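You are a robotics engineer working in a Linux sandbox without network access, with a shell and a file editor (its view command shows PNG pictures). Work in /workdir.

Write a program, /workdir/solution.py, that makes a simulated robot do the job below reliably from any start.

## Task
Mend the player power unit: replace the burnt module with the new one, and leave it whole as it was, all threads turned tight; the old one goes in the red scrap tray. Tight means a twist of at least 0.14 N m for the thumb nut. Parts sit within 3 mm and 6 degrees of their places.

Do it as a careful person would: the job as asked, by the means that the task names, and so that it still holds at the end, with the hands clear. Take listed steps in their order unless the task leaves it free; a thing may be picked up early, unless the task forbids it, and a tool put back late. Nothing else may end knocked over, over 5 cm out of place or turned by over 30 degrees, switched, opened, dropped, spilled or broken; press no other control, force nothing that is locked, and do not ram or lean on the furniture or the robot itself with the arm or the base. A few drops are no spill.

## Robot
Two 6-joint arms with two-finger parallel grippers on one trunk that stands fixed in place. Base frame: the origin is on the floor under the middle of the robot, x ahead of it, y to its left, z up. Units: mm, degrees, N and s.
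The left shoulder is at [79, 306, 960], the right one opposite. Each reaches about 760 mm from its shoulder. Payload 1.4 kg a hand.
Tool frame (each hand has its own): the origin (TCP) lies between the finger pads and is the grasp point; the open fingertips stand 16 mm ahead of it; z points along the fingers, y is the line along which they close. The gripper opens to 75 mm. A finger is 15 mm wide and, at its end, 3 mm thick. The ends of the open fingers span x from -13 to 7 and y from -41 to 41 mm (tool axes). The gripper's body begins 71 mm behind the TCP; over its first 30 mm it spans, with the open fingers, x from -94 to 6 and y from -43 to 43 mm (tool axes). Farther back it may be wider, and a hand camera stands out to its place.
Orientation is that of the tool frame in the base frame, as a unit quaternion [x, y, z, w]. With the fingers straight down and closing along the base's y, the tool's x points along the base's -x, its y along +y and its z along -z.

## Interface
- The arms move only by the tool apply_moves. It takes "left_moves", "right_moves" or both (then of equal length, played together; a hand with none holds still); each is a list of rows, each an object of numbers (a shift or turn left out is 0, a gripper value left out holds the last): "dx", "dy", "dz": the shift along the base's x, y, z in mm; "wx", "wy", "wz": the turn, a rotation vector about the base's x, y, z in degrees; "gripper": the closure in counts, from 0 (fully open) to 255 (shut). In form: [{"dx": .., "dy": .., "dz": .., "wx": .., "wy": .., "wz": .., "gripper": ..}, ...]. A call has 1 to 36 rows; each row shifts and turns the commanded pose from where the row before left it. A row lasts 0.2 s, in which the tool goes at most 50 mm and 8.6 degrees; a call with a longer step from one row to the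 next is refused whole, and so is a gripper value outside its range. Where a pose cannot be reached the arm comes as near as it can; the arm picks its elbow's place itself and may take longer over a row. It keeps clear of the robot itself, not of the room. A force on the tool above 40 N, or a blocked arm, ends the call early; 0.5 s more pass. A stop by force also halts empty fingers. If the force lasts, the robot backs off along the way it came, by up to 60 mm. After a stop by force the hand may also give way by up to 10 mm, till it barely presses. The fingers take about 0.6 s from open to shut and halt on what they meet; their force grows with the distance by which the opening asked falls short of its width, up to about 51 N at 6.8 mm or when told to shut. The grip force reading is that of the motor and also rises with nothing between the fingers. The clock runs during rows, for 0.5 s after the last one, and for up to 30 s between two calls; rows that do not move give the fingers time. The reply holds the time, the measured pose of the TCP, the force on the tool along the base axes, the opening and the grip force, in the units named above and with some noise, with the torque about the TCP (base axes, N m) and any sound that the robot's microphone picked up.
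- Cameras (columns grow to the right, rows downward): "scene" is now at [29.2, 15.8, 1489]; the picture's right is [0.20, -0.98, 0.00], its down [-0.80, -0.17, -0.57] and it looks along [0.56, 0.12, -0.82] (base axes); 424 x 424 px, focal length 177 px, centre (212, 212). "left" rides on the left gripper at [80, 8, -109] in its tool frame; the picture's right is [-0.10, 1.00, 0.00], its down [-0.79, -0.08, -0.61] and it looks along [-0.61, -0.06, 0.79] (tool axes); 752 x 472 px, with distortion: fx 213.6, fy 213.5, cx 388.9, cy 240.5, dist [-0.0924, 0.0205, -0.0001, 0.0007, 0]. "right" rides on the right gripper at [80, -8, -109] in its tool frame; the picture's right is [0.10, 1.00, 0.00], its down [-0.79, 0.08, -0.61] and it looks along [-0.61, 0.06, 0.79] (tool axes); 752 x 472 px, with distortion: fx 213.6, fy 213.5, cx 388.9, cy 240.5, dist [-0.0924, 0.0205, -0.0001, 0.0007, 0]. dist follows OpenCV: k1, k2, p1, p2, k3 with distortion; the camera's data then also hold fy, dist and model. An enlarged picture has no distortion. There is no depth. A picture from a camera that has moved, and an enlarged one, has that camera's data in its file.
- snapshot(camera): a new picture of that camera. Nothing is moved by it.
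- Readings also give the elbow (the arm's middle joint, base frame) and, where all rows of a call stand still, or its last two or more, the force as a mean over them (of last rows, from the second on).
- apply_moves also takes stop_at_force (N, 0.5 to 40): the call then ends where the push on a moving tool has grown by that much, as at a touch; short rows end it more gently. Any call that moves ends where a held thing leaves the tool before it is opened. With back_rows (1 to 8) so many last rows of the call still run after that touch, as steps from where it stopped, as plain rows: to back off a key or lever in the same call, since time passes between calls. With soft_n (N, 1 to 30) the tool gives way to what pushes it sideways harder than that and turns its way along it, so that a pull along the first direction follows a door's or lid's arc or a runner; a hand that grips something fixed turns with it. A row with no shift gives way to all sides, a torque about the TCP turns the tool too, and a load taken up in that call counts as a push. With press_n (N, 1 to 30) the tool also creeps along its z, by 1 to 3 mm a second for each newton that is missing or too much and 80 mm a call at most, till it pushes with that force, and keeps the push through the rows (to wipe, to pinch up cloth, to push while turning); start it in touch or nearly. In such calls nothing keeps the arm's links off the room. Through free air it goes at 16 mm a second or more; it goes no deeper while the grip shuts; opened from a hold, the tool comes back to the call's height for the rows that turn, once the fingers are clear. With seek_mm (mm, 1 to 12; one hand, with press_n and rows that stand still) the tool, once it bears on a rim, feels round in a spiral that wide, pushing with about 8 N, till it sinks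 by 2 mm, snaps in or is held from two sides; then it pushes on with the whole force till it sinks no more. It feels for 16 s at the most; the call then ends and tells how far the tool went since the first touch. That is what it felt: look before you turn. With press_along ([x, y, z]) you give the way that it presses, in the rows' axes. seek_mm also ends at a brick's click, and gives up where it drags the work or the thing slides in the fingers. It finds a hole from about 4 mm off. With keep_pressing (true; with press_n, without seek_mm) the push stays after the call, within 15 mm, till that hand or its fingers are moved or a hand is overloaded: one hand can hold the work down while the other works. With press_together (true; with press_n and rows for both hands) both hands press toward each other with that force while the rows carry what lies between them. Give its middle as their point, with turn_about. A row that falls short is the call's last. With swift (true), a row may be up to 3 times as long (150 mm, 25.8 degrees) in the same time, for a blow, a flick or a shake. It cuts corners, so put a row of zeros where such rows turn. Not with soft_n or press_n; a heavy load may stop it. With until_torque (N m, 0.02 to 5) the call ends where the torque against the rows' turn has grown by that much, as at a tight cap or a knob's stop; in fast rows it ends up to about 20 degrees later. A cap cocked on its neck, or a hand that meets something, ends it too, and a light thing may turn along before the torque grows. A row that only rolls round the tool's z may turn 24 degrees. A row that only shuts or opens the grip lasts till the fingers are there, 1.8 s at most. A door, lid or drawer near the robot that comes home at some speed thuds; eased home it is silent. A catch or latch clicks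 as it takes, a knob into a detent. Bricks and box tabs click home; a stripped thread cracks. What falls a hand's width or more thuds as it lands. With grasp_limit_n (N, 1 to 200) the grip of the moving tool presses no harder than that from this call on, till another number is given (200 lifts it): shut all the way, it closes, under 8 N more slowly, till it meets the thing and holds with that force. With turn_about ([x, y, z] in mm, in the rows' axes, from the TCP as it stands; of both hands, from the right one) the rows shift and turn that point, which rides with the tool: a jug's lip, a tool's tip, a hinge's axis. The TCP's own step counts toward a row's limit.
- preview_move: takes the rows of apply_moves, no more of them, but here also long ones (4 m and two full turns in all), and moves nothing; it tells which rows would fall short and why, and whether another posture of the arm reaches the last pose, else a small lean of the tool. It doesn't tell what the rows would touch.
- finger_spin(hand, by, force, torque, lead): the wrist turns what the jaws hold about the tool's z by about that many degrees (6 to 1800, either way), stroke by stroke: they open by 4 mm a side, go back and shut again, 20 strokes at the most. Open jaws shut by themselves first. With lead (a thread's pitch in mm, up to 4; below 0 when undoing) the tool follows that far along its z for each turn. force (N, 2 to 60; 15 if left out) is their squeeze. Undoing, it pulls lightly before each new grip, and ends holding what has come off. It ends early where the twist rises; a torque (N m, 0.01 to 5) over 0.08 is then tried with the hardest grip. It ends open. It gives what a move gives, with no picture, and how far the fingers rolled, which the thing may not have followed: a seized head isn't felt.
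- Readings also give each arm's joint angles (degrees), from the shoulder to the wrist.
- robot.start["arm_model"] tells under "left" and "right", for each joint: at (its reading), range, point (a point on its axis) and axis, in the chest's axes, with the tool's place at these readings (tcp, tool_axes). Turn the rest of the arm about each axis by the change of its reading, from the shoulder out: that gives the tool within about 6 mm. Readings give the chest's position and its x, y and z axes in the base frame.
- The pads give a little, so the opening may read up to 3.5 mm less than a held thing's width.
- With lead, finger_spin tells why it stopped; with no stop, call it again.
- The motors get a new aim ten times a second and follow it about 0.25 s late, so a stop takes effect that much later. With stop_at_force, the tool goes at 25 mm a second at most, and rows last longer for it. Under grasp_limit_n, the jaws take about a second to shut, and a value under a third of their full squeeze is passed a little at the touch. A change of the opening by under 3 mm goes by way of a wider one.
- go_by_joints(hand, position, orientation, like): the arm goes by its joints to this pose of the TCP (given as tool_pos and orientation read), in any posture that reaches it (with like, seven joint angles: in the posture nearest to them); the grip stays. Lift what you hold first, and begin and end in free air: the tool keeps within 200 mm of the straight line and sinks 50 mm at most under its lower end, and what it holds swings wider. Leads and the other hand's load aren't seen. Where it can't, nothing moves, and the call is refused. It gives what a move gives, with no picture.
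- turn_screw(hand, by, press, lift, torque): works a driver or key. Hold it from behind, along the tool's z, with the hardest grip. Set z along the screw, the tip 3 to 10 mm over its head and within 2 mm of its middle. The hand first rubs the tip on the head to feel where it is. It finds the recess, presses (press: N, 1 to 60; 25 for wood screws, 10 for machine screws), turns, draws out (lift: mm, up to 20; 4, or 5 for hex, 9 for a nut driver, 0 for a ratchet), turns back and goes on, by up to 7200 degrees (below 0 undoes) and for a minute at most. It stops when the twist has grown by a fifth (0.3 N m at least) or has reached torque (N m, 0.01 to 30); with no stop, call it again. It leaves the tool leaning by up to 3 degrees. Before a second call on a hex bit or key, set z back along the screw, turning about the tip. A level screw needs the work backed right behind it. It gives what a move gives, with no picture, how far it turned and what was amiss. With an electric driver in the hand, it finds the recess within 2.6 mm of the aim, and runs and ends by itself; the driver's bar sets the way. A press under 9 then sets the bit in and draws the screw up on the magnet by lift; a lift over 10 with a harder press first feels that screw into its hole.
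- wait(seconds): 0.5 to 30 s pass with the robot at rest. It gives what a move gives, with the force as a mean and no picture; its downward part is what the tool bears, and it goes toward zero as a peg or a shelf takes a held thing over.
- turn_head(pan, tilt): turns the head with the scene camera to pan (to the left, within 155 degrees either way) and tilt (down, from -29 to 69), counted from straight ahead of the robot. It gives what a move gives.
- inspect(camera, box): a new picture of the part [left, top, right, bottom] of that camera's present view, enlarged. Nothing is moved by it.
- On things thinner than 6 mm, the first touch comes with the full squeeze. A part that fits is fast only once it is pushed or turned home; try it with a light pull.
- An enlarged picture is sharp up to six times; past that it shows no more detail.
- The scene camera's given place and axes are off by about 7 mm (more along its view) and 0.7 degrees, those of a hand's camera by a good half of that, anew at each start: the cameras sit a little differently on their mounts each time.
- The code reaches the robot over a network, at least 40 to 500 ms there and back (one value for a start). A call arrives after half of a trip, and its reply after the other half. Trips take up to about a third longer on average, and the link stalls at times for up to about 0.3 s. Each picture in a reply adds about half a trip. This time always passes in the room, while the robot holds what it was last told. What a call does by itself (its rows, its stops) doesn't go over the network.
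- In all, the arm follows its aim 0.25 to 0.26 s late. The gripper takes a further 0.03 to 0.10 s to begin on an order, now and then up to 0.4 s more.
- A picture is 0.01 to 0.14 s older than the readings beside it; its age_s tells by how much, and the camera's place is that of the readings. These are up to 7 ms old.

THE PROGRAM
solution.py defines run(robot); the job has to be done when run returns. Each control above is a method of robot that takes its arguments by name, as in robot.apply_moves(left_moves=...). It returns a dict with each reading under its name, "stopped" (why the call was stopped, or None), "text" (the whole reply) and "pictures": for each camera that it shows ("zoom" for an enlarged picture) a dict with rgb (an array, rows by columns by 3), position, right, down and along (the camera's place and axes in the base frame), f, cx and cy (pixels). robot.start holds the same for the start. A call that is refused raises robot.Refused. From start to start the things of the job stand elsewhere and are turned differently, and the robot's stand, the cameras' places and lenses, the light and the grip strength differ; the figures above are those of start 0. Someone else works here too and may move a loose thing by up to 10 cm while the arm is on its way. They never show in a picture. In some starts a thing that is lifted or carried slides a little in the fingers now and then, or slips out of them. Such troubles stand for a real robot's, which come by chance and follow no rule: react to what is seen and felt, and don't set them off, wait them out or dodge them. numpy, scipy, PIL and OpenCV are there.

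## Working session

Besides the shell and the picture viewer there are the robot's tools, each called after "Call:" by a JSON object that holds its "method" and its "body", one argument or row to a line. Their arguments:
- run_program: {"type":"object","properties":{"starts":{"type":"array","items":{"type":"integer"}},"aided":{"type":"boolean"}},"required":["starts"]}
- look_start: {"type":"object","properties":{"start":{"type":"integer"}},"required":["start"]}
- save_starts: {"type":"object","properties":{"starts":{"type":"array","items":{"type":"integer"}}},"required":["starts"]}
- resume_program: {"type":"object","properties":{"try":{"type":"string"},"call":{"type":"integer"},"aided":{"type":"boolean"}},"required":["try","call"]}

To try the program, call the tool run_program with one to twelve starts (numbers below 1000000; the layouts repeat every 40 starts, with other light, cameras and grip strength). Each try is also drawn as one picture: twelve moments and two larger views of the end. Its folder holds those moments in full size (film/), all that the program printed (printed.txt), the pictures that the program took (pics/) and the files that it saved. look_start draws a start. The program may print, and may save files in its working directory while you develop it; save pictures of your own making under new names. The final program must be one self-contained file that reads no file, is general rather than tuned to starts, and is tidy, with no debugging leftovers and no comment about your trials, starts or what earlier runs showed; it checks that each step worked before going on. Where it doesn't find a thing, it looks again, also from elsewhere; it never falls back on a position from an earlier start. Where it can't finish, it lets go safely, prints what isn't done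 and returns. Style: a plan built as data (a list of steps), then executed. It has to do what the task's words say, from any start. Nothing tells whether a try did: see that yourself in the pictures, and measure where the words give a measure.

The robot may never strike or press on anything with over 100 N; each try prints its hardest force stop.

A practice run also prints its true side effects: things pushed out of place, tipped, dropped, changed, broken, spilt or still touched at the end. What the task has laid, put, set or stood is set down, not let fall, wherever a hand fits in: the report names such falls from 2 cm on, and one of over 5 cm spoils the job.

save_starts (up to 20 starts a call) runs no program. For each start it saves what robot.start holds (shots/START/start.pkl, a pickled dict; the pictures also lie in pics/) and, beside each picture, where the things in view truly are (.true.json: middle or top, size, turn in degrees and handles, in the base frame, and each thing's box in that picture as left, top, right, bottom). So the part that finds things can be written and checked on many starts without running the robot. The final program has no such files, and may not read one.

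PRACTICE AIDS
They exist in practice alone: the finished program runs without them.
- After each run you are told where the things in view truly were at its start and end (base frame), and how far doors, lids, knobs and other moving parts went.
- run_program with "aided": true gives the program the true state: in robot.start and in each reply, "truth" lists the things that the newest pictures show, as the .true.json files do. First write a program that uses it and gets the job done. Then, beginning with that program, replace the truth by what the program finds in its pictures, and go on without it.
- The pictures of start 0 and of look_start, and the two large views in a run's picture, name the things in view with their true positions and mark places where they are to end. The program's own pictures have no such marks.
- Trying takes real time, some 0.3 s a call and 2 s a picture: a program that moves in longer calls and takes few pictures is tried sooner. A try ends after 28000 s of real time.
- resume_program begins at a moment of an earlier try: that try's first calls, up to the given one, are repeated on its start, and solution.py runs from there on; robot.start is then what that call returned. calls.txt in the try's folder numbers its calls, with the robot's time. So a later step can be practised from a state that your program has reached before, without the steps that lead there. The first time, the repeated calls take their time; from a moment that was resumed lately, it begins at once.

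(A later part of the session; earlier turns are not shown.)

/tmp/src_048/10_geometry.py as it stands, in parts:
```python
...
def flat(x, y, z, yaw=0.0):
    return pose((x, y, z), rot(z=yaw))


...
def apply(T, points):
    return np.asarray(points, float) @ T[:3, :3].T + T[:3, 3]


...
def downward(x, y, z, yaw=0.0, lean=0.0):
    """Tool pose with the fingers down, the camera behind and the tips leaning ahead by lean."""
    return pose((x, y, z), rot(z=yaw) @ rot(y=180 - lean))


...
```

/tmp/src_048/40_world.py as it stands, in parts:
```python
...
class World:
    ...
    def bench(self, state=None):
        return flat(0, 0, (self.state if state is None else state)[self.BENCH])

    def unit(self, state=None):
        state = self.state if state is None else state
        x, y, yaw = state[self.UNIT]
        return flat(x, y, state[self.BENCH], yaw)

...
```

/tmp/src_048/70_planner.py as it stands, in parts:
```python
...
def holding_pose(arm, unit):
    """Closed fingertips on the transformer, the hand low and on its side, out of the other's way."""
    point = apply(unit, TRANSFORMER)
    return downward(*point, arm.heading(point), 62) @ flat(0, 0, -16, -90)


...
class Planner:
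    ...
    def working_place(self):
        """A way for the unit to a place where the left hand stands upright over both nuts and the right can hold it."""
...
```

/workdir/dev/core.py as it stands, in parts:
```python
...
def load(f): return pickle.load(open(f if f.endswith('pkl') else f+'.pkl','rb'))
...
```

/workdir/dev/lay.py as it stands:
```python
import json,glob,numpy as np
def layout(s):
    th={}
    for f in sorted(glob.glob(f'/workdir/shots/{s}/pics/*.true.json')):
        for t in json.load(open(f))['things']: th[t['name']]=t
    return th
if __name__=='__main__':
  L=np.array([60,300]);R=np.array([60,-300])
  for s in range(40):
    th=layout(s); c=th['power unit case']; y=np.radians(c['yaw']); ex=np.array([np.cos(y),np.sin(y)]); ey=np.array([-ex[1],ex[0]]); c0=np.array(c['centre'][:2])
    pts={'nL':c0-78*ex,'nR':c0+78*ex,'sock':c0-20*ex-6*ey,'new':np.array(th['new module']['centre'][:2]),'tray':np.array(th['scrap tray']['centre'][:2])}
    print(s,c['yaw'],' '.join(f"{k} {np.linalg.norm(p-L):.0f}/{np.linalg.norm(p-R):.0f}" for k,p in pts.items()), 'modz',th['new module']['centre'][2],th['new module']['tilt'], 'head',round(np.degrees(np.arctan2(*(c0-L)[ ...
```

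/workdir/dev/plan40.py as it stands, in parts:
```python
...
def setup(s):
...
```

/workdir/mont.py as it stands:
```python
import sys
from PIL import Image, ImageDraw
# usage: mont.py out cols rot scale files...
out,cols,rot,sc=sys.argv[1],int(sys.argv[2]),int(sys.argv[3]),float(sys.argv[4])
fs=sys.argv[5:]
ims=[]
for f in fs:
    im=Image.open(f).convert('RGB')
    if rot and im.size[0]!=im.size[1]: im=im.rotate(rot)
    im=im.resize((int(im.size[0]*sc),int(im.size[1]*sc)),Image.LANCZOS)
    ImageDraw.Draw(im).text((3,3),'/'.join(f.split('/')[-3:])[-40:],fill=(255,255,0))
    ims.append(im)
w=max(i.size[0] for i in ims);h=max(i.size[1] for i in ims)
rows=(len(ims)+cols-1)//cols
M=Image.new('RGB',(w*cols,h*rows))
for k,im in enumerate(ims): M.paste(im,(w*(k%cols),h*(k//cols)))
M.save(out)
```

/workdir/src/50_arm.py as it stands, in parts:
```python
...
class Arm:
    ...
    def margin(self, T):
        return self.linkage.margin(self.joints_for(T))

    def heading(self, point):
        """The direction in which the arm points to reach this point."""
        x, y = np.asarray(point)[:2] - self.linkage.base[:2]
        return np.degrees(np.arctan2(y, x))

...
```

View /workdir/runs/048_start48/film.png

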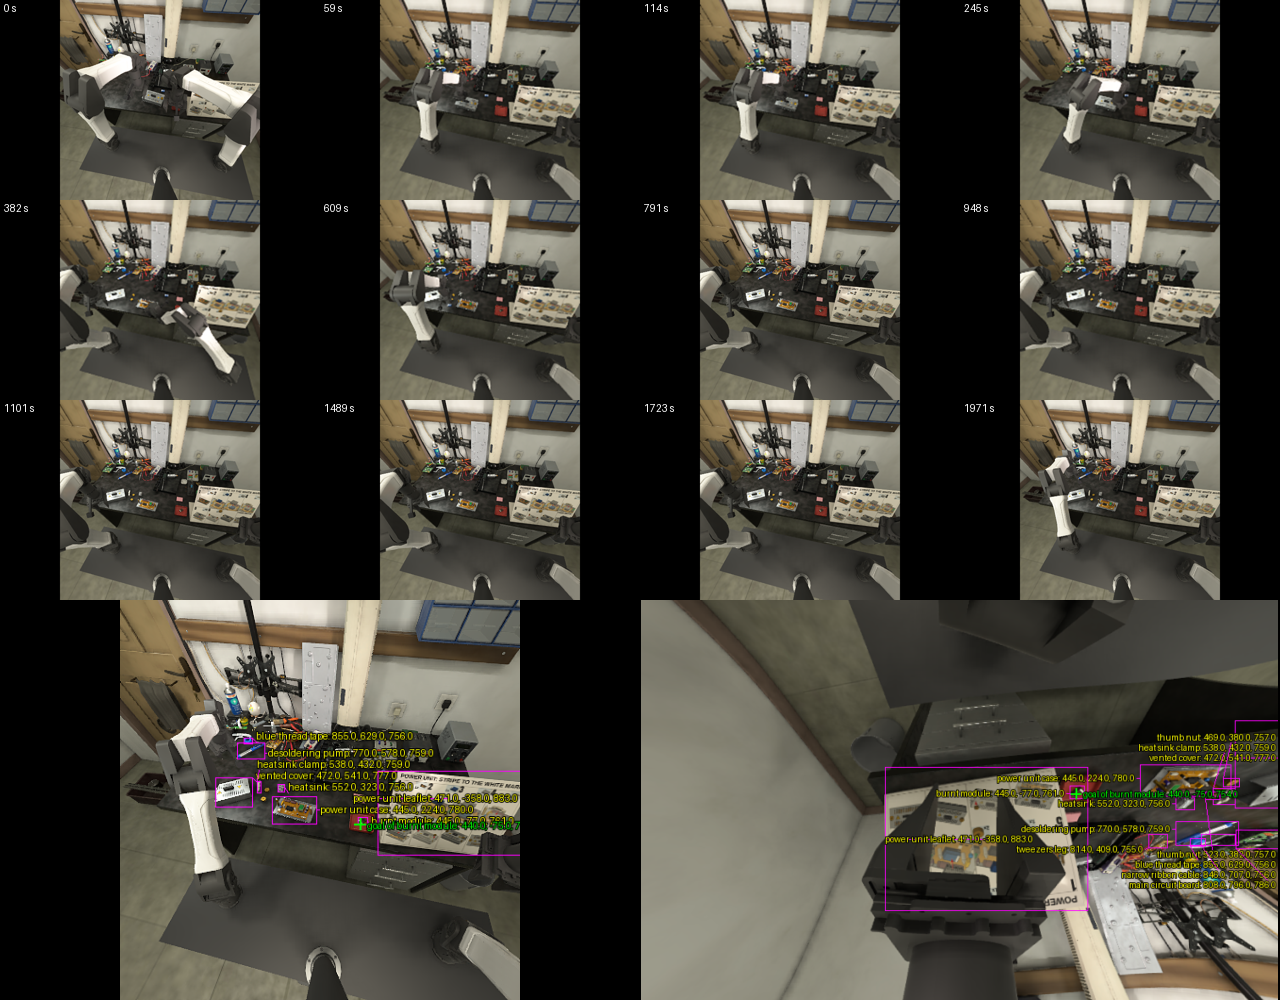

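```bash
cd /workdir; python3 - <<'E'
import sys; sys.path.insert(0,'dev')
from core import *
for f in sorted(glob.glob('runs/048_start48/v*.pkl'))[100:]:
    d=load(f); t=[(x['centre'],x.get('tilt')) for x in d['truth'] or [] if x['name']=='new module']
    if t: print(f[-30:],t)
E
ls runs/048_start48/film; grep -n "^29[0-3]\b" -A1 runs/048_start48/calls.txt | cut -c1-1500; python3 mont.py v.png 3 0 0.6 runs/048_start48/v106_newmodule.jpg runs/048_start48/v111_find_newmodule.jpg runs/048_start48/v112_find_newmodule.jpg runs/048_start48/v115_find_newmodule.jpg runs/048_start48/v113_find_newmodule.jpg runs/048_start48/v117_find_newmodule.jpg
```

```text
048_start48/v101_newmodule.pkl [([406.0, 377.0, 757.0], 0)]
048_start48/v102_newmodule.pkl [([406.0, 377.0, 757.0], 0)]
048_start48/v103_newmodule.pkl [([406.0, 377.0, 757.0], 0)]
048_start48/v104_newmodule.pkl [([406.0, 377.0, 757.0], 0)]
048_start48/v105_newmodule.pkl [([406.0, 377.0, 757.0], 0)]
048_start48/v106_newmodule.pkl [([405.0, 376.0, 771.0], 0)]
048_start48/v107_newmodule.pkl [([405.0, 376.0, 771.0], 0)]
048_start48/v108_newmodule.pkl [([405.0, 377.0, 771.0], 0)]
048_start48/v109_newmodule.pkl [([405.0, 377.0, 771.0], 0)]
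runs/048_start48/v110_tray.pkl [([39.0, 207.0, 53.0], 180)]
tart48/v111_find_newmodule.pkl [([39.0, 207.0, 53.0], 180)]
tart48/v112_find_newmodule.pkl [([39.0, 207.0, 53.0], 180)]
tart48/v113_find_newmodule.pkl [([39.0, 207.0, 53.0], 180)]
runs/048_start48/v114_tray.pkl [([39.0, 207.0, 53.0], 180)]
tart48/v115_find_newmodule.pkl [([39.0, 207.0, 53.0], 180)]
runs/048_start48/v116_pad.pkl [([39.0, 207.0, 53.0], 180)]
tart48/v117_find_newmodule.pkl [([39.0, 207.0, 53.0], 180)]
runs/048_start48/v118_tray.pkl [([39.0, 207.0, 53.0], 180)]
tart48/v119_find_newmodule.pkl [([39.0, 207.0, 53.0], 180)]
tart48/v120_find_newmodule.pkl [([39.0, 207.0, 53.0], 180)]
runs/048_start48/v121_pad.pkl [([39.0, 207.0, 53.0], 180)]
tart48/v122_find_newmodule.pkl [([39.0, 207.0, 53.0], 180)]
tart48/v123_find_newmodule.pkl [([39.0, 207.0, 53.0], 180)]
runs/048_start48/v124_tray.pkl [([39.0, 207.0, 53.0], 180)]
runs/048_start48/v125_pad.pkl [([39.0, 207.0, 53.0], 180)]
tart48/v126_find_newmodule.pkl [([39.0, 207.0, 53.0], 180)]
tart48/v127_find_newmodule.pkl [([39.0, 207.0, 53.0], 180)]
runs/048_start48/v128_pad.pkl [([39.0, 207.0, 53.0], 180)]
tart48/v129_find_newmodule.pkl [([39.0, 207.0, 53.0], 180)]
tart48/v130_find_newmodule.pkl [([39.0, 207.0, 53.0], 180)]
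runs/048_start48/v131_pad.pkl [([39.0, 207.0, 53.0], 180)]
tart48/v132_find_newmodule.pkl [([39.0, 207.0, 53.0], 180)]
tart48/v133_find_newmodule.pkl [([39.0, 207.0, 53.0], 180)]
tart48/v134_find_newmodule.pkl [([39.0, 207.0, 53.0], 180)]
tart48/v135_find_newmodule.pkl [([39.0, 207.0, 53.0], 180)]
tart48/v136_find_newmodule.pkl [([39.0, 207.0, 53.0], 180)]
tart48/v137_find_newmodule.pkl [([39.0, 207.0, 53.0], 180)]
tart48/v138_find_newmodule.pkl [([39.0, 207.0, 53.0], 180)]
runs/048_start48/v139_tray.pkl [([39.0, 207.0, 53.0], 180)]
runs/048_start48/v140_pad.pkl [([39.0, 207.0, 53.0], 180)]
tart48/v141_find_newmodule.pkl [([39.0, 207.0, 53.0], 180)]
tart48/v142_find_newmodule.pkl [([39.0, 207.0, 53.0], 180)]
runs/048_start48/v143_pad.pkl [([39.0, 207.0, 53.0], 180)]
tart48/v144_find_newmodule.pkl [([39.0, 207.0, 53.0], 180)]
tart48/v145_find_newmodule.pkl [([39.0, 207.0, 53.0], 180)]
runs/048_start48/v146_tray.pkl [([39.0, 207.0, 53.0], 180)]
runs/048_start48/v147_pad.pkl [([39.0, 207.0, 53.0], 180)]
tart48/v148_find_newmodule.pkl [([39.0, 207.0, 53.0], 180)]
tart48/v149_find_newmodule.pkl [([39.0, 207.0, 53.0], 180)]
runs/048_start48/v150_pad.pkl [([39.0, 207.0, 53.0], 180)]
tart48/v151_find_newmodule.pkl [([39.0, 207.0, 53.0], 180)]
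tart48/v152_find_newmodule.pkl [([39.0, 207.0, 53.0], 180)]
tart48/v153_find_newmodule.pkl [([39.0, 207.0, 53.0], 180)]
tart48/v154_find_newmodule.pkl [([39.0, 207.0, 53.0], 180)]
tart48/v155_find_newmodule.pkl [([39.0, 207.0, 53.0], 180)]
tart48/v156_find_newmodule.pkl [([39.0, 207.0, 53.0], 180)]
tart48/v157_find_newmodule.pkl [([39.0, 207.0, 53.0], 180)]
tart48/v158_find_newmodule.pkl [([39.0, 207.0, 53.0], 180)]
runs/048_start48/v159_tray.pkl [([39.0, 207.0, 53.0], 180)]
runs/048_start48/v160_pad.pkl [([39.0, 207.0, 53.0], 180)]
tart48/v161_find_newmodule.pkl [([39.0, 207.0, 53.0], 180)]
tart48/v162_find_newmodule.pkl [([39.0, 207.0, 53.0], 180)]
runs/048_start48/v163_pad.pkl [([39.0, 207.0, 53.0], 180)]
tart48/v164_find_newmodule.pkl [([39.0, 207.0, 53.0], 180)]
tart48/v165_find_newmodule.pkl [([39.0, 207.0, 53.0], 180)]
runs/048_start48/v166_tray.pkl [([39.0, 207.0, 53.0], 180)]
runs/048_start48/v167_pad.pkl [([39.0, 207.0, 53.0], 180)]
tart48/v168_find_newmodule.pkl [([39.0, 207.0, 53.0], 180)]
tart48/v169_find_newmodule.pkl [([39.0, 207.0, 53.0], 180)]
runs/048_start48/v170_pad.pkl [([39.0, 207.0, 53.0], 180)]
tart48/v171_find_newmodule.pkl [([39.0, 207.0, 53.0], 180)]
tart48/v172_find_newmodule.pkl [([39.0, 207.0, 53.0], 180)]
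tart48/v173_find_newmodule.pkl [([39.0, 207.0, 53.0], 180)]
tart48/v174_find_newmodule.pkl [([39.0, 207.0, 53.0], 180)]
tart48/v175_find_newmodule.pkl [([39.0, 207.0, 53.0], 180)]
tart48/v176_find_newmodule.pkl [([39.0, 207.0, 53.0], 180)]
tart48/v177_find_newmodule.pkl [([39.0, 207.0, 53.0], 180)]
tart48/v178_find_newmodule.pkl [([39.0, 207.0, 53.0], 180)]
runs/048_start48/v179_tray.pkl [([39.0, 207.0, 53.0], 180)]
runs/048_start48/v180_pad.pkl [([39.0, 207.0, 53.0], 180)]
tart48/v181_find_newmodule.pkl [([39.0, 207.0, 53.0], 180)]
tart48/v182_find_newmodule.pkl [([39.0, 207.0, 53.0], 180)]
runs/048_start48/v183_pad.pkl [([39.0, 207.0, 53.0], 180)]
tart48/v184_find_newmodule.pkl [([39.0, 207.0, 53.0], 180)]
tart48/v185_find_newmodule.pkl [([39.0, 207.0, 53.0], 180)]
runs/048_start48/v186_tray.pkl [([39.0, 207.0, 53.0], 180)]
runs/048_start48/v187_pad.pkl [([39.0, 207.0, 53.0], 180)]
tart48/v188_find_newmodule.pkl [([39.0, 207.0, 53.0], 180)]
tart48/v189_find_newmodule.pkl [([39.0, 207.0, 53.0], 180)]
runs/048_start48/v190_pad.pkl [([39.0, 207.0, 53.0], 180)]
tart48/v191_find_newmodule.pkl [([39.0, 207.0, 53.0], 180)]
tart48/v192_find_newmodule.pkl [([39.0, 207.0, 53.0], 180)]
tart48/v193_find_newmodule.pkl [([39.0, 207.0, 53.0], 180)]
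tart48/v194_find_newmodule.pkl [([39.0, 207.0, 53.0], 180)]
tart48/v195_find_newmodule.pkl [([39.0, 207.0, 53.0], 180)]
tart48/v196_find_newmodule.pkl [([39.0, 207.0, 53.0], 180)]
tart48/v197_find_newmodule.pkl [([39.0, 207.0, 53.0], 180)]
runs/048_start48/v198_tray.pkl [([39.0, 207.0, 53.0], 180)]
runs/048_start48/v199_pad.pkl [([39.0, 207.0, 53.0], 180)]
tart48/v200_find_newmodule.pkl [([39.0, 207.0, 53.0], 180)]
tart48/v201_find_newmodule.pkl [([39.0, 207.0, 53.0], 180)]
runs/048_start48/v202_pad.pkl [([39.0, 207.0, 53.0], 180)]
tart48/v203_find_newmodule.pkl [([39.0, 207.0, 53.0], 180)]
tart48/v204_find_newmodule.pkl [([39.0, 207.0, 53.0], 180)]
runs/048_start48/v205_tray.pkl [([39.0, 207.0, 53.0], 180)]
runs/048_start48/v206_pad.pkl [([39.0, 207.0, 53.0], 180)]
tart48/v207_find_newmodule.pkl [([39.0, 207.0, 53.0], 180)]
tart48/v208_find_newmodule.pkl [([39.0, 207.0, 53.0], 180)]
runs/048_start48/v209_pad.pkl [([39.0, 207.0, 53.0], 180)]
tart48/v210_find_newmodule.pkl [([39.0, 207.0, 53.0], 180)]
tart48/v211_find_newmodule.pkl [([39.0, 207.0, 53.0], 180)]
tart48/v212_find_newmodule.pkl [([39.0, 207.0, 53.0], 180)]
tart48/v213_find_newmodule.pkl [([39.0, 207.0, 53.0], 180)]
tart48/v214_find_newmodule.pkl [([39.0, 207.0, 53.0], 180)]
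tart48/v215_find_newmodule.pkl [([39.0, 207.0, 53.0], 180)]
tart48/v216_find_newmodule.pkl [([39.0, 207.0, 53.0], 180)]
tart48/v217_find_newmodule.pkl [([39.0, 207.0, 53.0], 180)]
tart48/v218_find_newmodule.pkl [([39.0, 207.0, 53.0], 180)]
runs/048_start48/v219_tray.pkl [([39.0, 207.0, 53.0], 180)]
runs/048_start48/v220_pad.pkl [([39.0, 207.0, 53.0], 180)]
tart48/v221_find_newmodule.pkl [([39.0, 207.0, 53.0], 180)]
tart48/v222_find_newmodule.pkl [([39.0, 207.0, 53.0], 180)]
runs/048_start48/v223_pad.pkl [([39.0, 207.0, 53.0], 180)]
tart48/v224_find_newmodule.pkl [([39.0, 207.0, 53.0], 180)]
tart48/v225_find_newmodule.pkl [([39.0, 207.0, 53.0], 180)]
runs/048_start48/v226_tray.pkl [([39.0, 207.0, 53.0], 180)]
runs/048_start48/v227_pad.pkl [([39.0, 207.0, 53.0], 180)]
tart48/v228_find_newmodule.pkl [([39.0, 207.0, 53.0], 180)]
tart48/v229_find_newmodule.pkl [([39.0, 207.0, 53.0], 180)]
runs/048_start48/v230_pad.pkl [([39.0, 207.0, 53.0], 180)]
tart48/v231_find_newmodule.pkl [([39.0, 207.0, 53.0], 180)]
tart48/v232_find_newmodule.pkl [([39.0, 207.0, 53.0], 180)]
tart48/v233_find_newmodule.pkl [([39.0, 207.0, 53.0], 180)]
runs/048_start48/v234_pad.pkl [([39.0, 207.0, 53.0], 180)]
tart48/v235_find_newmodule.pkl [([39.0, 207.0, 53.0], 180)]
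tart48/v236_find_newmodule.pkl [([39.0, 207.0, 53.0], 180)]
tart48/v237_find_newmodule.pkl [([39.0, 207.0, 53.0], 180)]
tart48/v238_find_newmodule.pkl [([39.0, 207.0, 53.0], 180)]
tart48/v239_find_newmodule.pkl [([39.0, 207.0, 53.0], 180)]
runs/048_start48/v240_tray.pkl [([39.0, 207.0, 53.0], 180)]
tart48/v241_find_newmodule.pkl [([39.0, 207.0, 53.0], 180)]
tart48/v242_find_newmodule.pkl [([39.0, 207.0, 53.0], 180)]
runs/048_start48/v243_tray.pkl [([39.0, 207.0, 53.0], 180)]
tart48/v244_find_newmodule.pkl [([39.0, 207.0, 53.0], 180)]
tart48/v245_find_newmodule.pkl [([39.0, 207.0, 53.0], 180)]
runs/048_start48/v246_pad.pkl [([39.0, 207.0, 53.0], 180)]
tart48/v247_find_newmodule.pkl [([39.0, 207.0, 53.0], 180)]
tart48/v248_find_newmodule.pkl [([39.0, 207.0, 53.0], 180)]
runs/048_start48/v249_tray.pkl [([39.0, 207.0, 53.0], 180)]
runs/048_start48/v250_pad.pkl [([39.0, 207.0, 53.0], 180)]
tart48/v251_find_newmodule.pkl [([39.0, 207.0, 53.0], 180)]
tart48/v252_find_newmodule.pkl [([39.0, 207.0, 53.0], 180)]
runs/048_start48/v253_pad.pkl [([39.0, 207.0, 53.0], 180)]
tart48/v254_find_newmodule.pkl [([39.0, 207.0, 53.0], 180)]
tart48/v255_find_newmodule.pkl [([39.0, 207.0, 53.0], 180)]
runs/048_start48/v256_pad.pkl [([39.0, 207.0, 53.0], 180)]
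tart48/v257_find_newmodule.pkl [([39.0, 207.0, 53.0], 180)]
tart48/v258_find_newmodule.pkl [([39.0, 207.0, 53.0], 180)]
tart48/v259_find_newmodule.pkl [([39.0, 207.0, 53.0], 180)]
tart48/v260_find_newmodule.pkl [([39.0, 207.0, 53.0], 180)]
tart48/v261_find_newmodule.pkl [([39.0, 207.0, 53.0], 180)]
tart48/v262_find_newmodule.pkl [([39.0, 207.0, 53.0], 180)]
tart48/v263_find_newmodule.pkl [([39.0, 207.0, 53.0], 180)]
runs/048_start48/v264_tray.pkl [([39.0, 207.0, 53.0], 180)]
runs/048_start48/v265_pad.pkl [([39.0, 207.0, 53.0], 180)]
tart48/v266_find_newmodule.pkl [([39.0, 207.0, 53.0], 180)]
tart48/v267_find_newmodule.pkl [([39.0, 207.0, 53.0], 180)]
runs/048_start48/v268_pad.pkl [([39.0, 207.0, 53.0], 180)]
tart48/v269_find_newmodule.pkl [([39.0, 207.0, 53.0], 180)]
tart48/v270_find_newmodule.pkl [([39.0, 207.0, 53.0], 180)]
runs/048_start48/v271_tray.pkl [([39.0, 207.0, 53.0], 180)]
runs/048_start48/v272_pad.pkl [([39.0, 207.0, 53.0], 180)]
tart48/v273_find_newmodule.pkl [([39.0, 207.0, 53.0], 180)]
tart48/v274_find_newmodule.pkl [([39.0, 207.0, 53.0], 180)]
runs/048_start48/v275_pad.pkl [([39.0, 207.0, 53.0], 180)]
tart48/v276_find_newmodule.pkl [([39.0, 207.0, 53.0], 180)]
tart48/v277_find_newmodule.pkl [([39.0, 207.0, 53.0], 180)]
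tart48/v278_find_newmodule.pkl [([39.0, 207.0, 53.0], 180)]
tart48/v279_find_newmodule.pkl [([39.0, 207.0, 53.0], 180)]
tart48/v280_find_newmodule.pkl [([39.0, 207.0, 53.0], 180)]
tart48/v281_find_newmodule.pkl [([39.0, 207.0, 53.0], 180)]
tart48/v282_find_newmodule.pkl [([39.0, 207.0, 53.0], 180)]
runs/048_start48/v283_tray.pkl [([39.0, 207.0, 53.0], 180)]
runs/048_start48/v284_pad.pkl [([39.0, 207.0, 53.0], 180)]
tart48/v285_find_newmodule.pkl [([39.0, 207.0, 53.0], 180)]
tart48/v286_find_newmodule.pkl [([39.0, 207.0, 53.0], 180)]
runs/048_start48/v287_pad.pkl [([39.0, 207.0, 53.0], 180)]
tart48/v288_find_newmodule.pkl [([39.0, 207.0, 53.0], 180)]
tart48/v289_find_newmodule.pkl [([39.0, 207.0, 53.0], 180)]
runs/048_start48/v290_tray.pkl [([39.0, 207.0, 53.0], 180)]
runs/048_start48/v291_pad.pkl [([39.0, 207.0, 53.0], 180)]
tart48/v292_find_newmodule.pkl [([39.0, 207.0, 53.0], 180)]
tart48/v293_find_newmodule.pkl [([39.0, 207.0, 53.0], 180)]
runs/048_start48/v294_pad.pkl [([39.0, 207.0, 53.0], 180)]
tart48/v295_find_newmodule.pkl [([39.0, 207.0, 53.0], 180)]
tart48/v296_find_newmodule.pkl [([39.0, 207.0, 53.0], 180)]
tart48/v297_find_newmodule.pkl [([39.0, 207.0, 53.0], 180)]
tart48/v298_find_newmodule.pkl [([39.0, 207.0, 53.0], 180)]
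tart48/v299_find_newmodule.pkl [([39.0, 207.0, 53.0], 180)]
tart48/v300_find_newmodule.pkl [([39.0, 207.0, 53.0], 180)]
tart48/v301_find_newmodule.pkl [([39.0, 207.0, 53.0], 180)]
tart48/v302_find_newmodule.pkl [([39.0, 207.0, 53.0], 180)]
runs/048_start48/v303_tray.pkl [([39.0, 207.0, 53.0], 180)]
runs/048_start48/v304_pad.pkl [([39.0, 207.0, 53.0], 180)]
tart48/v305_find_newmodule.pkl [([39.0, 207.0, 53.0], 180)]
tart48/v306_find_newmodule.pkl [([39.0, 207.0, 53.0], 180)]
runs/048_start48/v307_pad.pkl [([39.0, 207.0, 53.0], 180)]
tart48/v308_find_newmodule.pkl [([39.0, 207.0, 53.0], 180)]
tart48/v309_find_newmodule.pkl [([39.0, 207.0, 53.0], 180)]
runs/048_start48/v310_tray.pkl [([39.0, 207.0, 53.0], 180)]
runs/048_start48/v311_pad.pkl [([39.0, 207.0, 53.0], 180)]
tart48/v312_find_newmodule.pkl [([39.0, 207.0, 53.0], 180)]
tart48/v313_find_newmodule.pkl [([39.0, 207.0, 53.0], 180)]
runs/048_start48/v314_pad.pkl [([39.0, 207.0, 53.0], 180)]
tart48/v315_find_newmodule.pkl [([39.0, 207.0, 53.0], 180)]
tart48/v316_find_newmodule.pkl [([39.0, 207.0, 53.0], 180)]
tart48/v317_find_newmodule.pkl [([39.0, 207.0, 53.0], 180)]
tart48/v318_find_newmodule.pkl [([39.0, 207.0, 53.0], 180)]
tart48/v319_find_newmodule.pkl [([39.0, 207.0, 53.0], 180)]
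tart48/v320_find_newmodule.pkl [([39.0, 207.0, 53.0], 180)]
tart48/v321_find_newmodule.pkl [([39.0, 207.0, 53.0], 180)]
tart48/v322_find_newmodule.pkl [([39.0, 207.0, 53.0], 180)]
tart48/v323_find_newmodule.pkl [([39.0, 207.0, 53.0], 180)]
tart48/v324_find_newmodule.pkl [([39.0, 207.0, 53.0], 180)]
runs/048_start48/v325_tray.pkl [([39.0, 207.0, 53.0], 180)]
runs/048_start48/v326_pad.pkl [([39.0, 207.0, 53.0], 180)]
tart48/v327_find_newmodule.pkl [([39.0, 207.0, 53.0], 180)]
tart48/v328_find_newmodule.pkl [([39.0, 207.0, 53.0], 180)]
runs/048_start48/v329_pad.pkl [([39.0, 207.0, 53.0], 180)]
tart48/v330_find_newmodule.pkl [([39.0, 207.0, 53.0], 180)]
tart48/v331_find_newmodule.pkl [([39.0, 207.0, 53.0], 180)]
runs/048_start48/v332_tray.pkl [([39.0, 207.0, 53.0], 180)]
runs/048_start48/v333_pad.pkl [([39.0, 207.0, 53.0], 180)]
tart48/v334_find_newmodule.pkl [([39.0, 207.0, 53.0], 180)]
tart48/v335_find_newmodule.pkl [([39.0, 207.0, 53.0], 180)]
runs/048_start48/v336_pad.pkl [([39.0, 207.0, 53.0], 180)]
tart48/v337_find_newmodule.pkl [([39.0, 207.0, 53.0], 180)]
tart48/v338_find_newmodule.pkl [([39.0, 207.0, 53.0], 180)]
tart48/v339_find_newmodule.pkl [([39.0, 207.0, 53.0], 180)]
runs/048_start48/v340_pad.pkl [([39.0, 207.0, 53.0], 180)]
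tart48/v341_find_newmodule.pkl [([39.0, 207.0, 53.0], 180)]
tart48/v342_find_newmodule.pkl [([39.0, 207.0, 53.0], 180)]
00_0s.png
01_59s.png
02_114s.png
03_245s.png
04_382s.png
05_609s.png
06_791s.png
07_948s.png
08_1101s.png
09_1489s.png
10_1723s.png
11_1971s.png
290:290 633.2 s inspect
291:291 638.7 s apply_moves
292:292 640.0 s apply_moves
293:293 643.9 s apply_moves
294-294 644.1 s inspect
```

View /workdir/v.png

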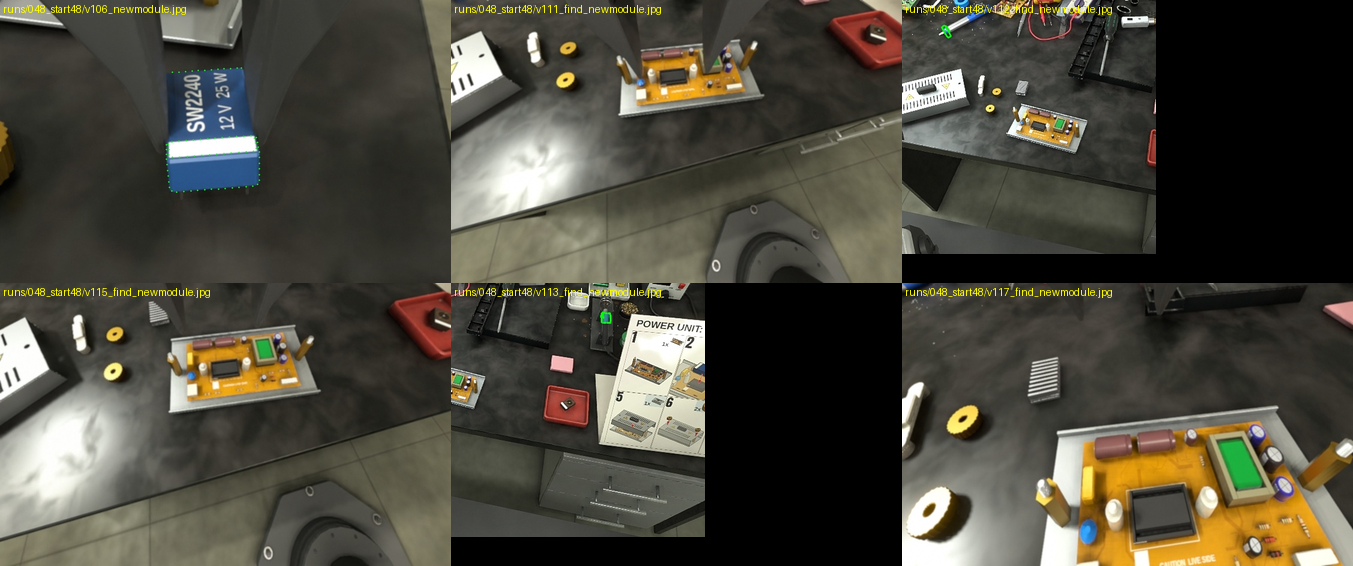

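```bash
cd /workdir; cat dev/plan40.py; sed -n 262,290p src/70_planner.py; sed -n 75,190p src/50_arm.py; grep -n "class Setback" -A4 src/*.py
```

```text
"""offline check of the planner on the true layouts"""
from core import *
from lay import layout
import sys
class Fake:
    Refused=Exception
    def __init__(s,st): s.start=st
def setup(s):
    st=load(f'/workdir/shots/{s}/start.pkl'); job=Job(Fake(st)); b=job.bench; tr=layout(s); c=tr['power unit case']
    job.world.state[World.UNIT]=*c['centre'][:2],c['yaw']; b.unit_found=True
    p=np.array(tr['parts pad']['centre'][:2] if 'parts pad' in tr else (665,-55)); p0=np.array([round((p[0]-15)/50)*50+15,round((p[1]+5)/50)*50-5])
    b.edge=p0[0]-225; b.leaflet=flat(p0[0]-183,p0[1]-108,0)
    for n,k in (('tray','scrap tray'),('pad','parts pad'),('new module','new module')):
        if k in tr:
            t=tr[k]; th=job.things[n]; R=rot(z=t["yaw"]+float(os.environ.get("YAW",0))*(n=="new module"))@rot(x=float(os.environ.get("ROLL",t["tilt"])) if n=="new module" and "ROLL" in os.environ else t["tilt"] if t['tilt']>45 else 0,y=t['tilt'] if t['tilt']<45 else 0); b.put(th,'bench',pose(np.array(t['centre'])-R@th.middle,R))
    for a in (job.left,job.right): place(a,REST[a.name])
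    return job
def place(a,T):
    r=a.link.readings=dict(a.link.readings); r[a.name+'_tool_pos']=T[:3,3]; r[a.name+'_orientation']=Rotation.from_matrix(T[:3,:3]).as_quat()
def setunit(job,T): job.world.state[World.UNIT]=*T[:2,3],yaw_of(T)
if __name__=='__main__':
  for s in map(int,sys.argv[1:] or range(40)):
    job=setup(s); P=job.planner; L=job.left; t0=time.time(); U0=job.world.unit(); out=[]
    try:
        way=P.working_place(); U=way[-1]; setunit(job,U);  x,y=U[:2,3]
        near = {k:(x+v[0],y+v[1]) for k,v in ASIDE.items()}
        for n in NUTS+('cover','clamp','heat sink'):
            t=job.things[n]; t.on='left'; t.place=inv(t.grip_pose(lean=25 if n in('clamp','heat sink') else None)); t.width=t.grip.width
            tool=P.parking(L,t,L,near.get(n,(x+25,y+150)))
            if tool is None: out.append('NONE'); t.on=None; continue
            job.bench.put(t,'bench',tool@t.place); pass
        t=job.things['burnt module']; t.on='left'; t.place=inv(t.grip_pose(lean=25)); t.width=20; tool=P.tray_spot(L,t)
        def vp(th):
            b=job.bench; T=b.pose(th); top=np.r_[apply(T,th.middle)[:2],apply(T,th.corners)[:,2].max()]; on=th.on; th.on=None; r=[]
            for a in (L,job.right):
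                V=P.viewpoint(a,top,th.size.max()/2); r.append('-' if V is None else '%d/%d/%d/%d'%(norm(V[:2,3]-top[:2]),V[2,3]-top[2],lean_of(V),wrap(hand_yaw(V)-a.heading(top))))
            th.on=on; return r
        if os.environ.get('VP'): out=[vp(job.things['tray'])]
        out.append('tray '+('NONE' if tool is None else '%.0f'%lean_of(tool))); t.on=None
        m=job.things['new module']; m.seen_by='left'
        if os.environ.get('VP'): out.append(vp(m)); raise Setback('')
        job.stand_back=lambda a:place(a,REST[a.name])
        def pick(th,g):
            T=job.bench.pose(th)@g.grip; out.append('| %s pick w%d l%.0f y%.0f side%.0f sk%.0f z%.0f'%(g.arm.name[0],g.width,lean_of(T),wrap(hand_yaw(T)-g.arm.heading(T[:3,3])),np.degrees(np.arcsin(T[2,1])),apart(g.grip,inv(g.held))[1],(T@inv(PINCH))[2,3]-750)); P.route(g.arm,shifted(T,dz=32),g.width+14); place(g.arm,shifted(T,dz=16)); th.on,th.place,th.width=g.arm.name,g.held,g.width
        def lay(a,th,tool):
            if tool is None: raise Setback('no spot')
            P.route(a,shifted(tool,dz=18),th.width); T=tool@th.place; ax=np.abs(T[2,:3]).argmax(); v=T[:3,ax]*np.sign(T[2,ax]); c=np.cross(v,UP)
            T=turned(T,rot(*(np.degrees(np.arcsin(norm(c)))*c/(norm(c)+1e-9))),apply(T,th.middle)); T=shifted(T,dz=750-lowest(th,T))
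            job.bench.put(th,'bench',T); place(a,shifted(tool,dz=36)); out.append('put %s l%.0f'%(T[:2,3].round(0).astype(int),lean_of(tool)))
        job.pick,job.lay_down=pick,lay; job.in_hand=lambda a,t:True; job.fetch(m,L)
    except Setback as e: out.append(str(e))
    print(s,int(job.bench.edge),*out,'%.1fs'%(time.time()-t0))
    def slide(self, goal):
        """Poses through which the closed unit can be slid to the goal without touching anything, or None."""
        start, cover, arm = self.world.unit(), self.bench.things["cover"], self.bench.arms["left"]
        parts = self.bench.unit_parts()
        others, obstacles = Obstacles(self.bench.solids(*parts)), self.obstacles(arm, *parts)

        def room(T):
            return others.clearance(outline_at(cover, T))
        wanted = min(14, room(start) - 2, max(room(goal) - 2, 0))
        for via in (blend(start, goal, 0.5), pose(goal[:3, 3], start[:3, :3]), pose(start[:3, 3], goal[:3, :3]),
                    shifted(start, dy=50), shifted(goal, dy=50), shifted(blend(start, goal, 0.5), dy=90)):
            way = [blend(A, B, share) for A, B in ((start, via), (via, goal)) for share in np.linspace(0, 1, 9)]
            if all(room(T) > wanted and apply(T, cover.corners)[:, 0].min() > self.bench.edge - 25
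                   and self.fits(arm, T @ cover.seat.place @ self.knob_grip(start, goal), 44, obstacles) for T in way):
                return [via, goal]
        return None

    def way_home(self, home):
        """A way for the unit to where it stood, or as near to it as there is room."""
        offsets = sorted(product(both_ways(12, 24), repeat=2), key=norm)
        way = next(filter(None, (self.slide(shifted(home, *offset)) for offset in offsets)), None)
        if way is None:
            raise Setback("there is no clear way back for the power unit")
        return way

    def knob_grip(self, *units):
        """The grip on the cover's knob with the least lean that reaches the unit at all these poses."""
        cover, arm = self.bench.things["cover"], self.bench.arms["left"]
        grips = [cover.grip_pose(lean=lean) for lean in (15, 20, 25, 30, 35)]

    def heading(self, point):
        """The direction in which the arm points to reach this point."""
        x, y = np.asarray(point)[:2] - self.linkage.base[:2]
        return np.degrees(np.arctan2(y, x))

    def body(self, T, opening):
        """Balls (x, y, z, radius) that stand for the hand and the forearm at a tool pose."""
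        hand = hand_points(round(opening))
        elbow, wrist, knuckle = self.linkage.joints_at(self.linkage.inverse(T))
        links = np.r_[np.linspace(elbow, wrist, 8), [knuckle]]
        return np.r_[np.c_[apply(T, hand[:, :3]), hand[:, 3]], np.c_[links, np.full(len(links), 38)]]

    def follow(self, path, down=None, opening=None, **options):
        """A row for each item of the path: a pose to pass, or an opening that the fingers go to.

        With down the tool is in touch, and the aim ends so far ahead that it pushes down with that force.
        """
        q = self.joints()
        aim, rows, lead = self.linkage.forward(q + self.slack + self.lead), [], self.lead
        start, slack = q, self.slack / 2
        for count, item in enumerate(path, 1):
            if np.isscalar(item):
                rows.append({"gripper": counts(item)})
                continue
            before, q = q, self.joints_for(item)
            self.slack = slack = np.clip(slack + SLACK_RATE * (q - before), -JOINT_SLACK, JOINT_SLACK)
            self.lead = lead + (self.linkage.give(q, -UP * (down or 0)) - lead) * count / len(path)
            last, aim = aim, self.linkage.forward(q + self.slack + self.lead)
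            rows.append(row_between(last, aim))
        if opening is not None:
            rows[0]["gripper"] = counts(opening)
        for first in range(0, len(rows), 36):
            self.call("apply_moves", **{self.name + "_moves": rows[first:first + 36]}, **options)
        if down is not None:
            self.lead = self.lead + q - self.joints()
        elif np.abs(q - start).max() < 3:
            self.slack = np.clip(self.slack + 0.7 * (q - self.joints()), -1.3 * JOINT_SLACK, 1.3 * JOINT_SLACK)

    def call(self, name, **arguments):
        """A call that moves this arm; an early stop is a setback."""
        reply = self.link.call(name, **arguments)
        if reply["stopped"]:
            self.slack, self.lead = np.zeros((2, 6))
            raise Setback(f"the {self.name} arm {reply['stopped']}")
        return reply

    def grip(self, opening):
        self.follow([opening])
        return self.opening()

    def line(self, T, step=12.0, rows=1, **options):
        start = self.tool()
        length, angle = apart(start, T)
        count = max(rows, int(length / step) + 1, int(angle / 5) + 1)
        self.follow([blend(start, T, (i + 1) / count) for i in range(count)], **options)

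    def shift(self, dx=0.0, dy=0.0, dz=0.0, **options):
        self.line(shifted(self.tool(), dx, dy, dz), **options)

    def push(self, down, **options):
        """Push straight down with this force; below zero, pull up."""
        self.line(self.tool(), rows=3, down=down, **options)

    def settle(self, T, tolerance=1.2):
        """Go there, with small moves after it till the readings agree or something bears the hand."""
        self.line(T, rows=2)
        for _ in range(3 if tolerance > 1 else 6):
            miss, force = T[:3, 3] - self.tool()[:3, 3], self.reading("contact_force")[2]
            if miss[2] < -2 and force > 6:
                self.lead = self.linkage.give(self.joints(), -UP * force)
                self.push(0)
                break
            if norm(miss[:2]) < tolerance and abs(miss[2]) < 1.5 * tolerance:
                break
            self.line(blend(self.tool(), T, 0.85))

    def sink(self, depth):
        """Aim lower by depth; gives how far the tool is then kept above its aim."""
        goal = shifted(self.world.tool(self.name, self.joints() + self.lead), dz=-depth)
        self.line(goal, step=4, down=0)
        return self.tool()[2, 3] - goal[2, 3]

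    def sweep(self, A, B, step=50.0, turn=18.0):
        """Poses on a way that keeps within reach: the knuckle goes round the base, the wrist by its joints."""
        ends = []
        for T in (A, B):
            q = self.linkage.inverse(T)
            knuckle = self.linkage.joints_at(q)[2] - self.linkage.base
            ends.append(np.r_[q[0], np.hypot(*knuckle[:2]), knuckle[2], q[1:4].sum(), q[4:]])
        change = np.abs(ends[1] - ends[0])
        length = norm([np.radians(change[0]) * max(ends[0][1], ends[1][1]), change[1], change[2]])
        count = int(np.ceil(max(length / step, (change[0] + change[3:].sum()) / turn, 1)))
        poses = []
        for share in np.r_[(np.arange(count) + 0.5) / count, 1]:
            heading, radius, z, pitch, yaw, roll = ends[0] + share * (ends[1] - ends[0])
            R = rot(z=heading) @ rot(y=pitch) @ rot(x=yaw) @ rot(z=roll)
            poses.append(pose(self.linkage.base + rot(z=heading) @ (radius, 0, z) + R @ self.linkage.hand, R))
        return poses

    def raised(self, T, level, inward=0.0):
        """The pose at another height, drawn toward the base by inward and as much more as the reach needs."""
        outward = rot(z=self.heading(T[:3, 3]))[:, 0]
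        poses = [shifted(T, *(-outward[:2] * back), level - T[2, 3]) for back in np.arange(inward, inward + 200, 8)]
        return next((P for P in poses if self.margin(P) > 1.5), poses[0])

    def look(self, points):
        """An enlarged picture that takes in these points of the room."""
        lens = self.link.robot.start["pictures"][self.name]
        seen = apply(inv(self.tool() @ self.world.mounts[self.name]), points)
        rays = seen[:, :2] / np.maximum(seen[:, 2:], 20)
        square = np.minimum((rays ** 2).sum(1, keepdims=True), 4)
        rays *= 1 + lens["dist"][0] * square + lens["dist"][1] * square ** 2
        view = self.link.zoom(self.name, rays * lens["f"] + (lens["cx"], lens["cy"]))
        self.world.note_posture(view)
        return view
src/10_geometry.py:12:class Setback(Exception):
src/10_geometry.py-13-    """A step did not work; the message says what was seen or felt."""
src/10_geometry.py-14-
src/10_geometry.py-15-
src/10_geometry.py-16-# ---------------------------------------------------------------- geometry
```

```bash
cd /workdir; cat > /tmp/w.py <<'E'
import sys; sys.path.insert(0,'/workdir/dev')
from plan40 import *
job=setup(0); L,R=job.left,job.right
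for x in range(420,520,10):
    T=flat(x,225,750,-95); nuts=[apply(T,(s,0,70)) for s in STUDS]
    print(x,'%.1f %.1f'%(min(L.margin(downward(*n,L.heading(n)+y)) for n in nuts for y in(-100,0,100)),R.margin(holding_pose(R,T))),end=' | ')
print()
for s in range(40):
    job=setup(s); U0=job.world.unit(); U=job.planner.working_place()[-1]; print(s,int(job.bench.edge),U0[:2,3].astype(int),U[:2,3].astype(int),int(U[0,3]-job.bench.edge),end=' | ' if s%4<3 else '\n')
E
python3 /tmp/w.py
```

```text
420 24.4 30.6 | 430 22.6 30.6 | 440 20.8 30.2 | 450 18.8 29.2 | 460 16.7 28.1 | 470 14.4 27.0 | 480 12.0 25.8 | 490 9.2 24.6 | 500 6.0 23.3 | 510 2.0 22.0 | 
0 390 [528 250] [455 225] 65 | 1 240 [401 130] [401 225] 161 | 2 290 [440 -10] [440 225] 150 | 3 390 [471  64] [455 225] 65
4 340 [479 111] [440 225] 100 | 5 240 [395 135] [395 225] 155 | 6 340 [486 116] [440 225] 100 | 7 390 [486  68] [455 225] 65
8 340 [476 143] [440 225] 100 | 9 340 [492  25] [440 225] 100 | 10 290 [415  98] [415 225] 125 | 11 290 [454  -6] [440 225] 150
12 340 [473  96] [440 225] 100 | 13 390 [537 145] [455 225] 65 | 14 240 [389 142] [389 225] 149 | 15 290 [485 339] [440 305] 150
16 390 [518  32] [455 225] 65 | 17 340 [437  72] [437 225] 97 | 18 340 [461 189] [440 225] 100 | 19 390 [552 275] [455 225] 65
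20 340 [488 102] [440 225] 100 | 21 340 [487 196] [440 225] 100 | 22 340 [476  56] [440 225] 100 | 23 340 [474 182] [440 225] 100
24 340 [458 148] [440 225] 100 | 25 290 [414  43] [414 225] 124 | 26 340 [476  95] [440 225] 100 | 27 290 [451 294] [440 285] 150
28 290 [429 250] [429 225] 139 | 29 290 [436 122] [436 225] 146 | 30 340 [495  26] [440 225] 100 | 31 240 [372  48] [372 225] 132
32 290 [416 130] [416 225] 126 | 33 390 [530  52] [455 225] 65 | 34 440 [521  98] [505 225] 65 | 35 290 [427 232] [427 240] 137
36 440 [521 217] [505 225] 65 | 37 390 [485 203] [455 225] 65 | 38 290 [436 130] [436 225] 146 | 39 290 [405 164] [405 225] 115
```

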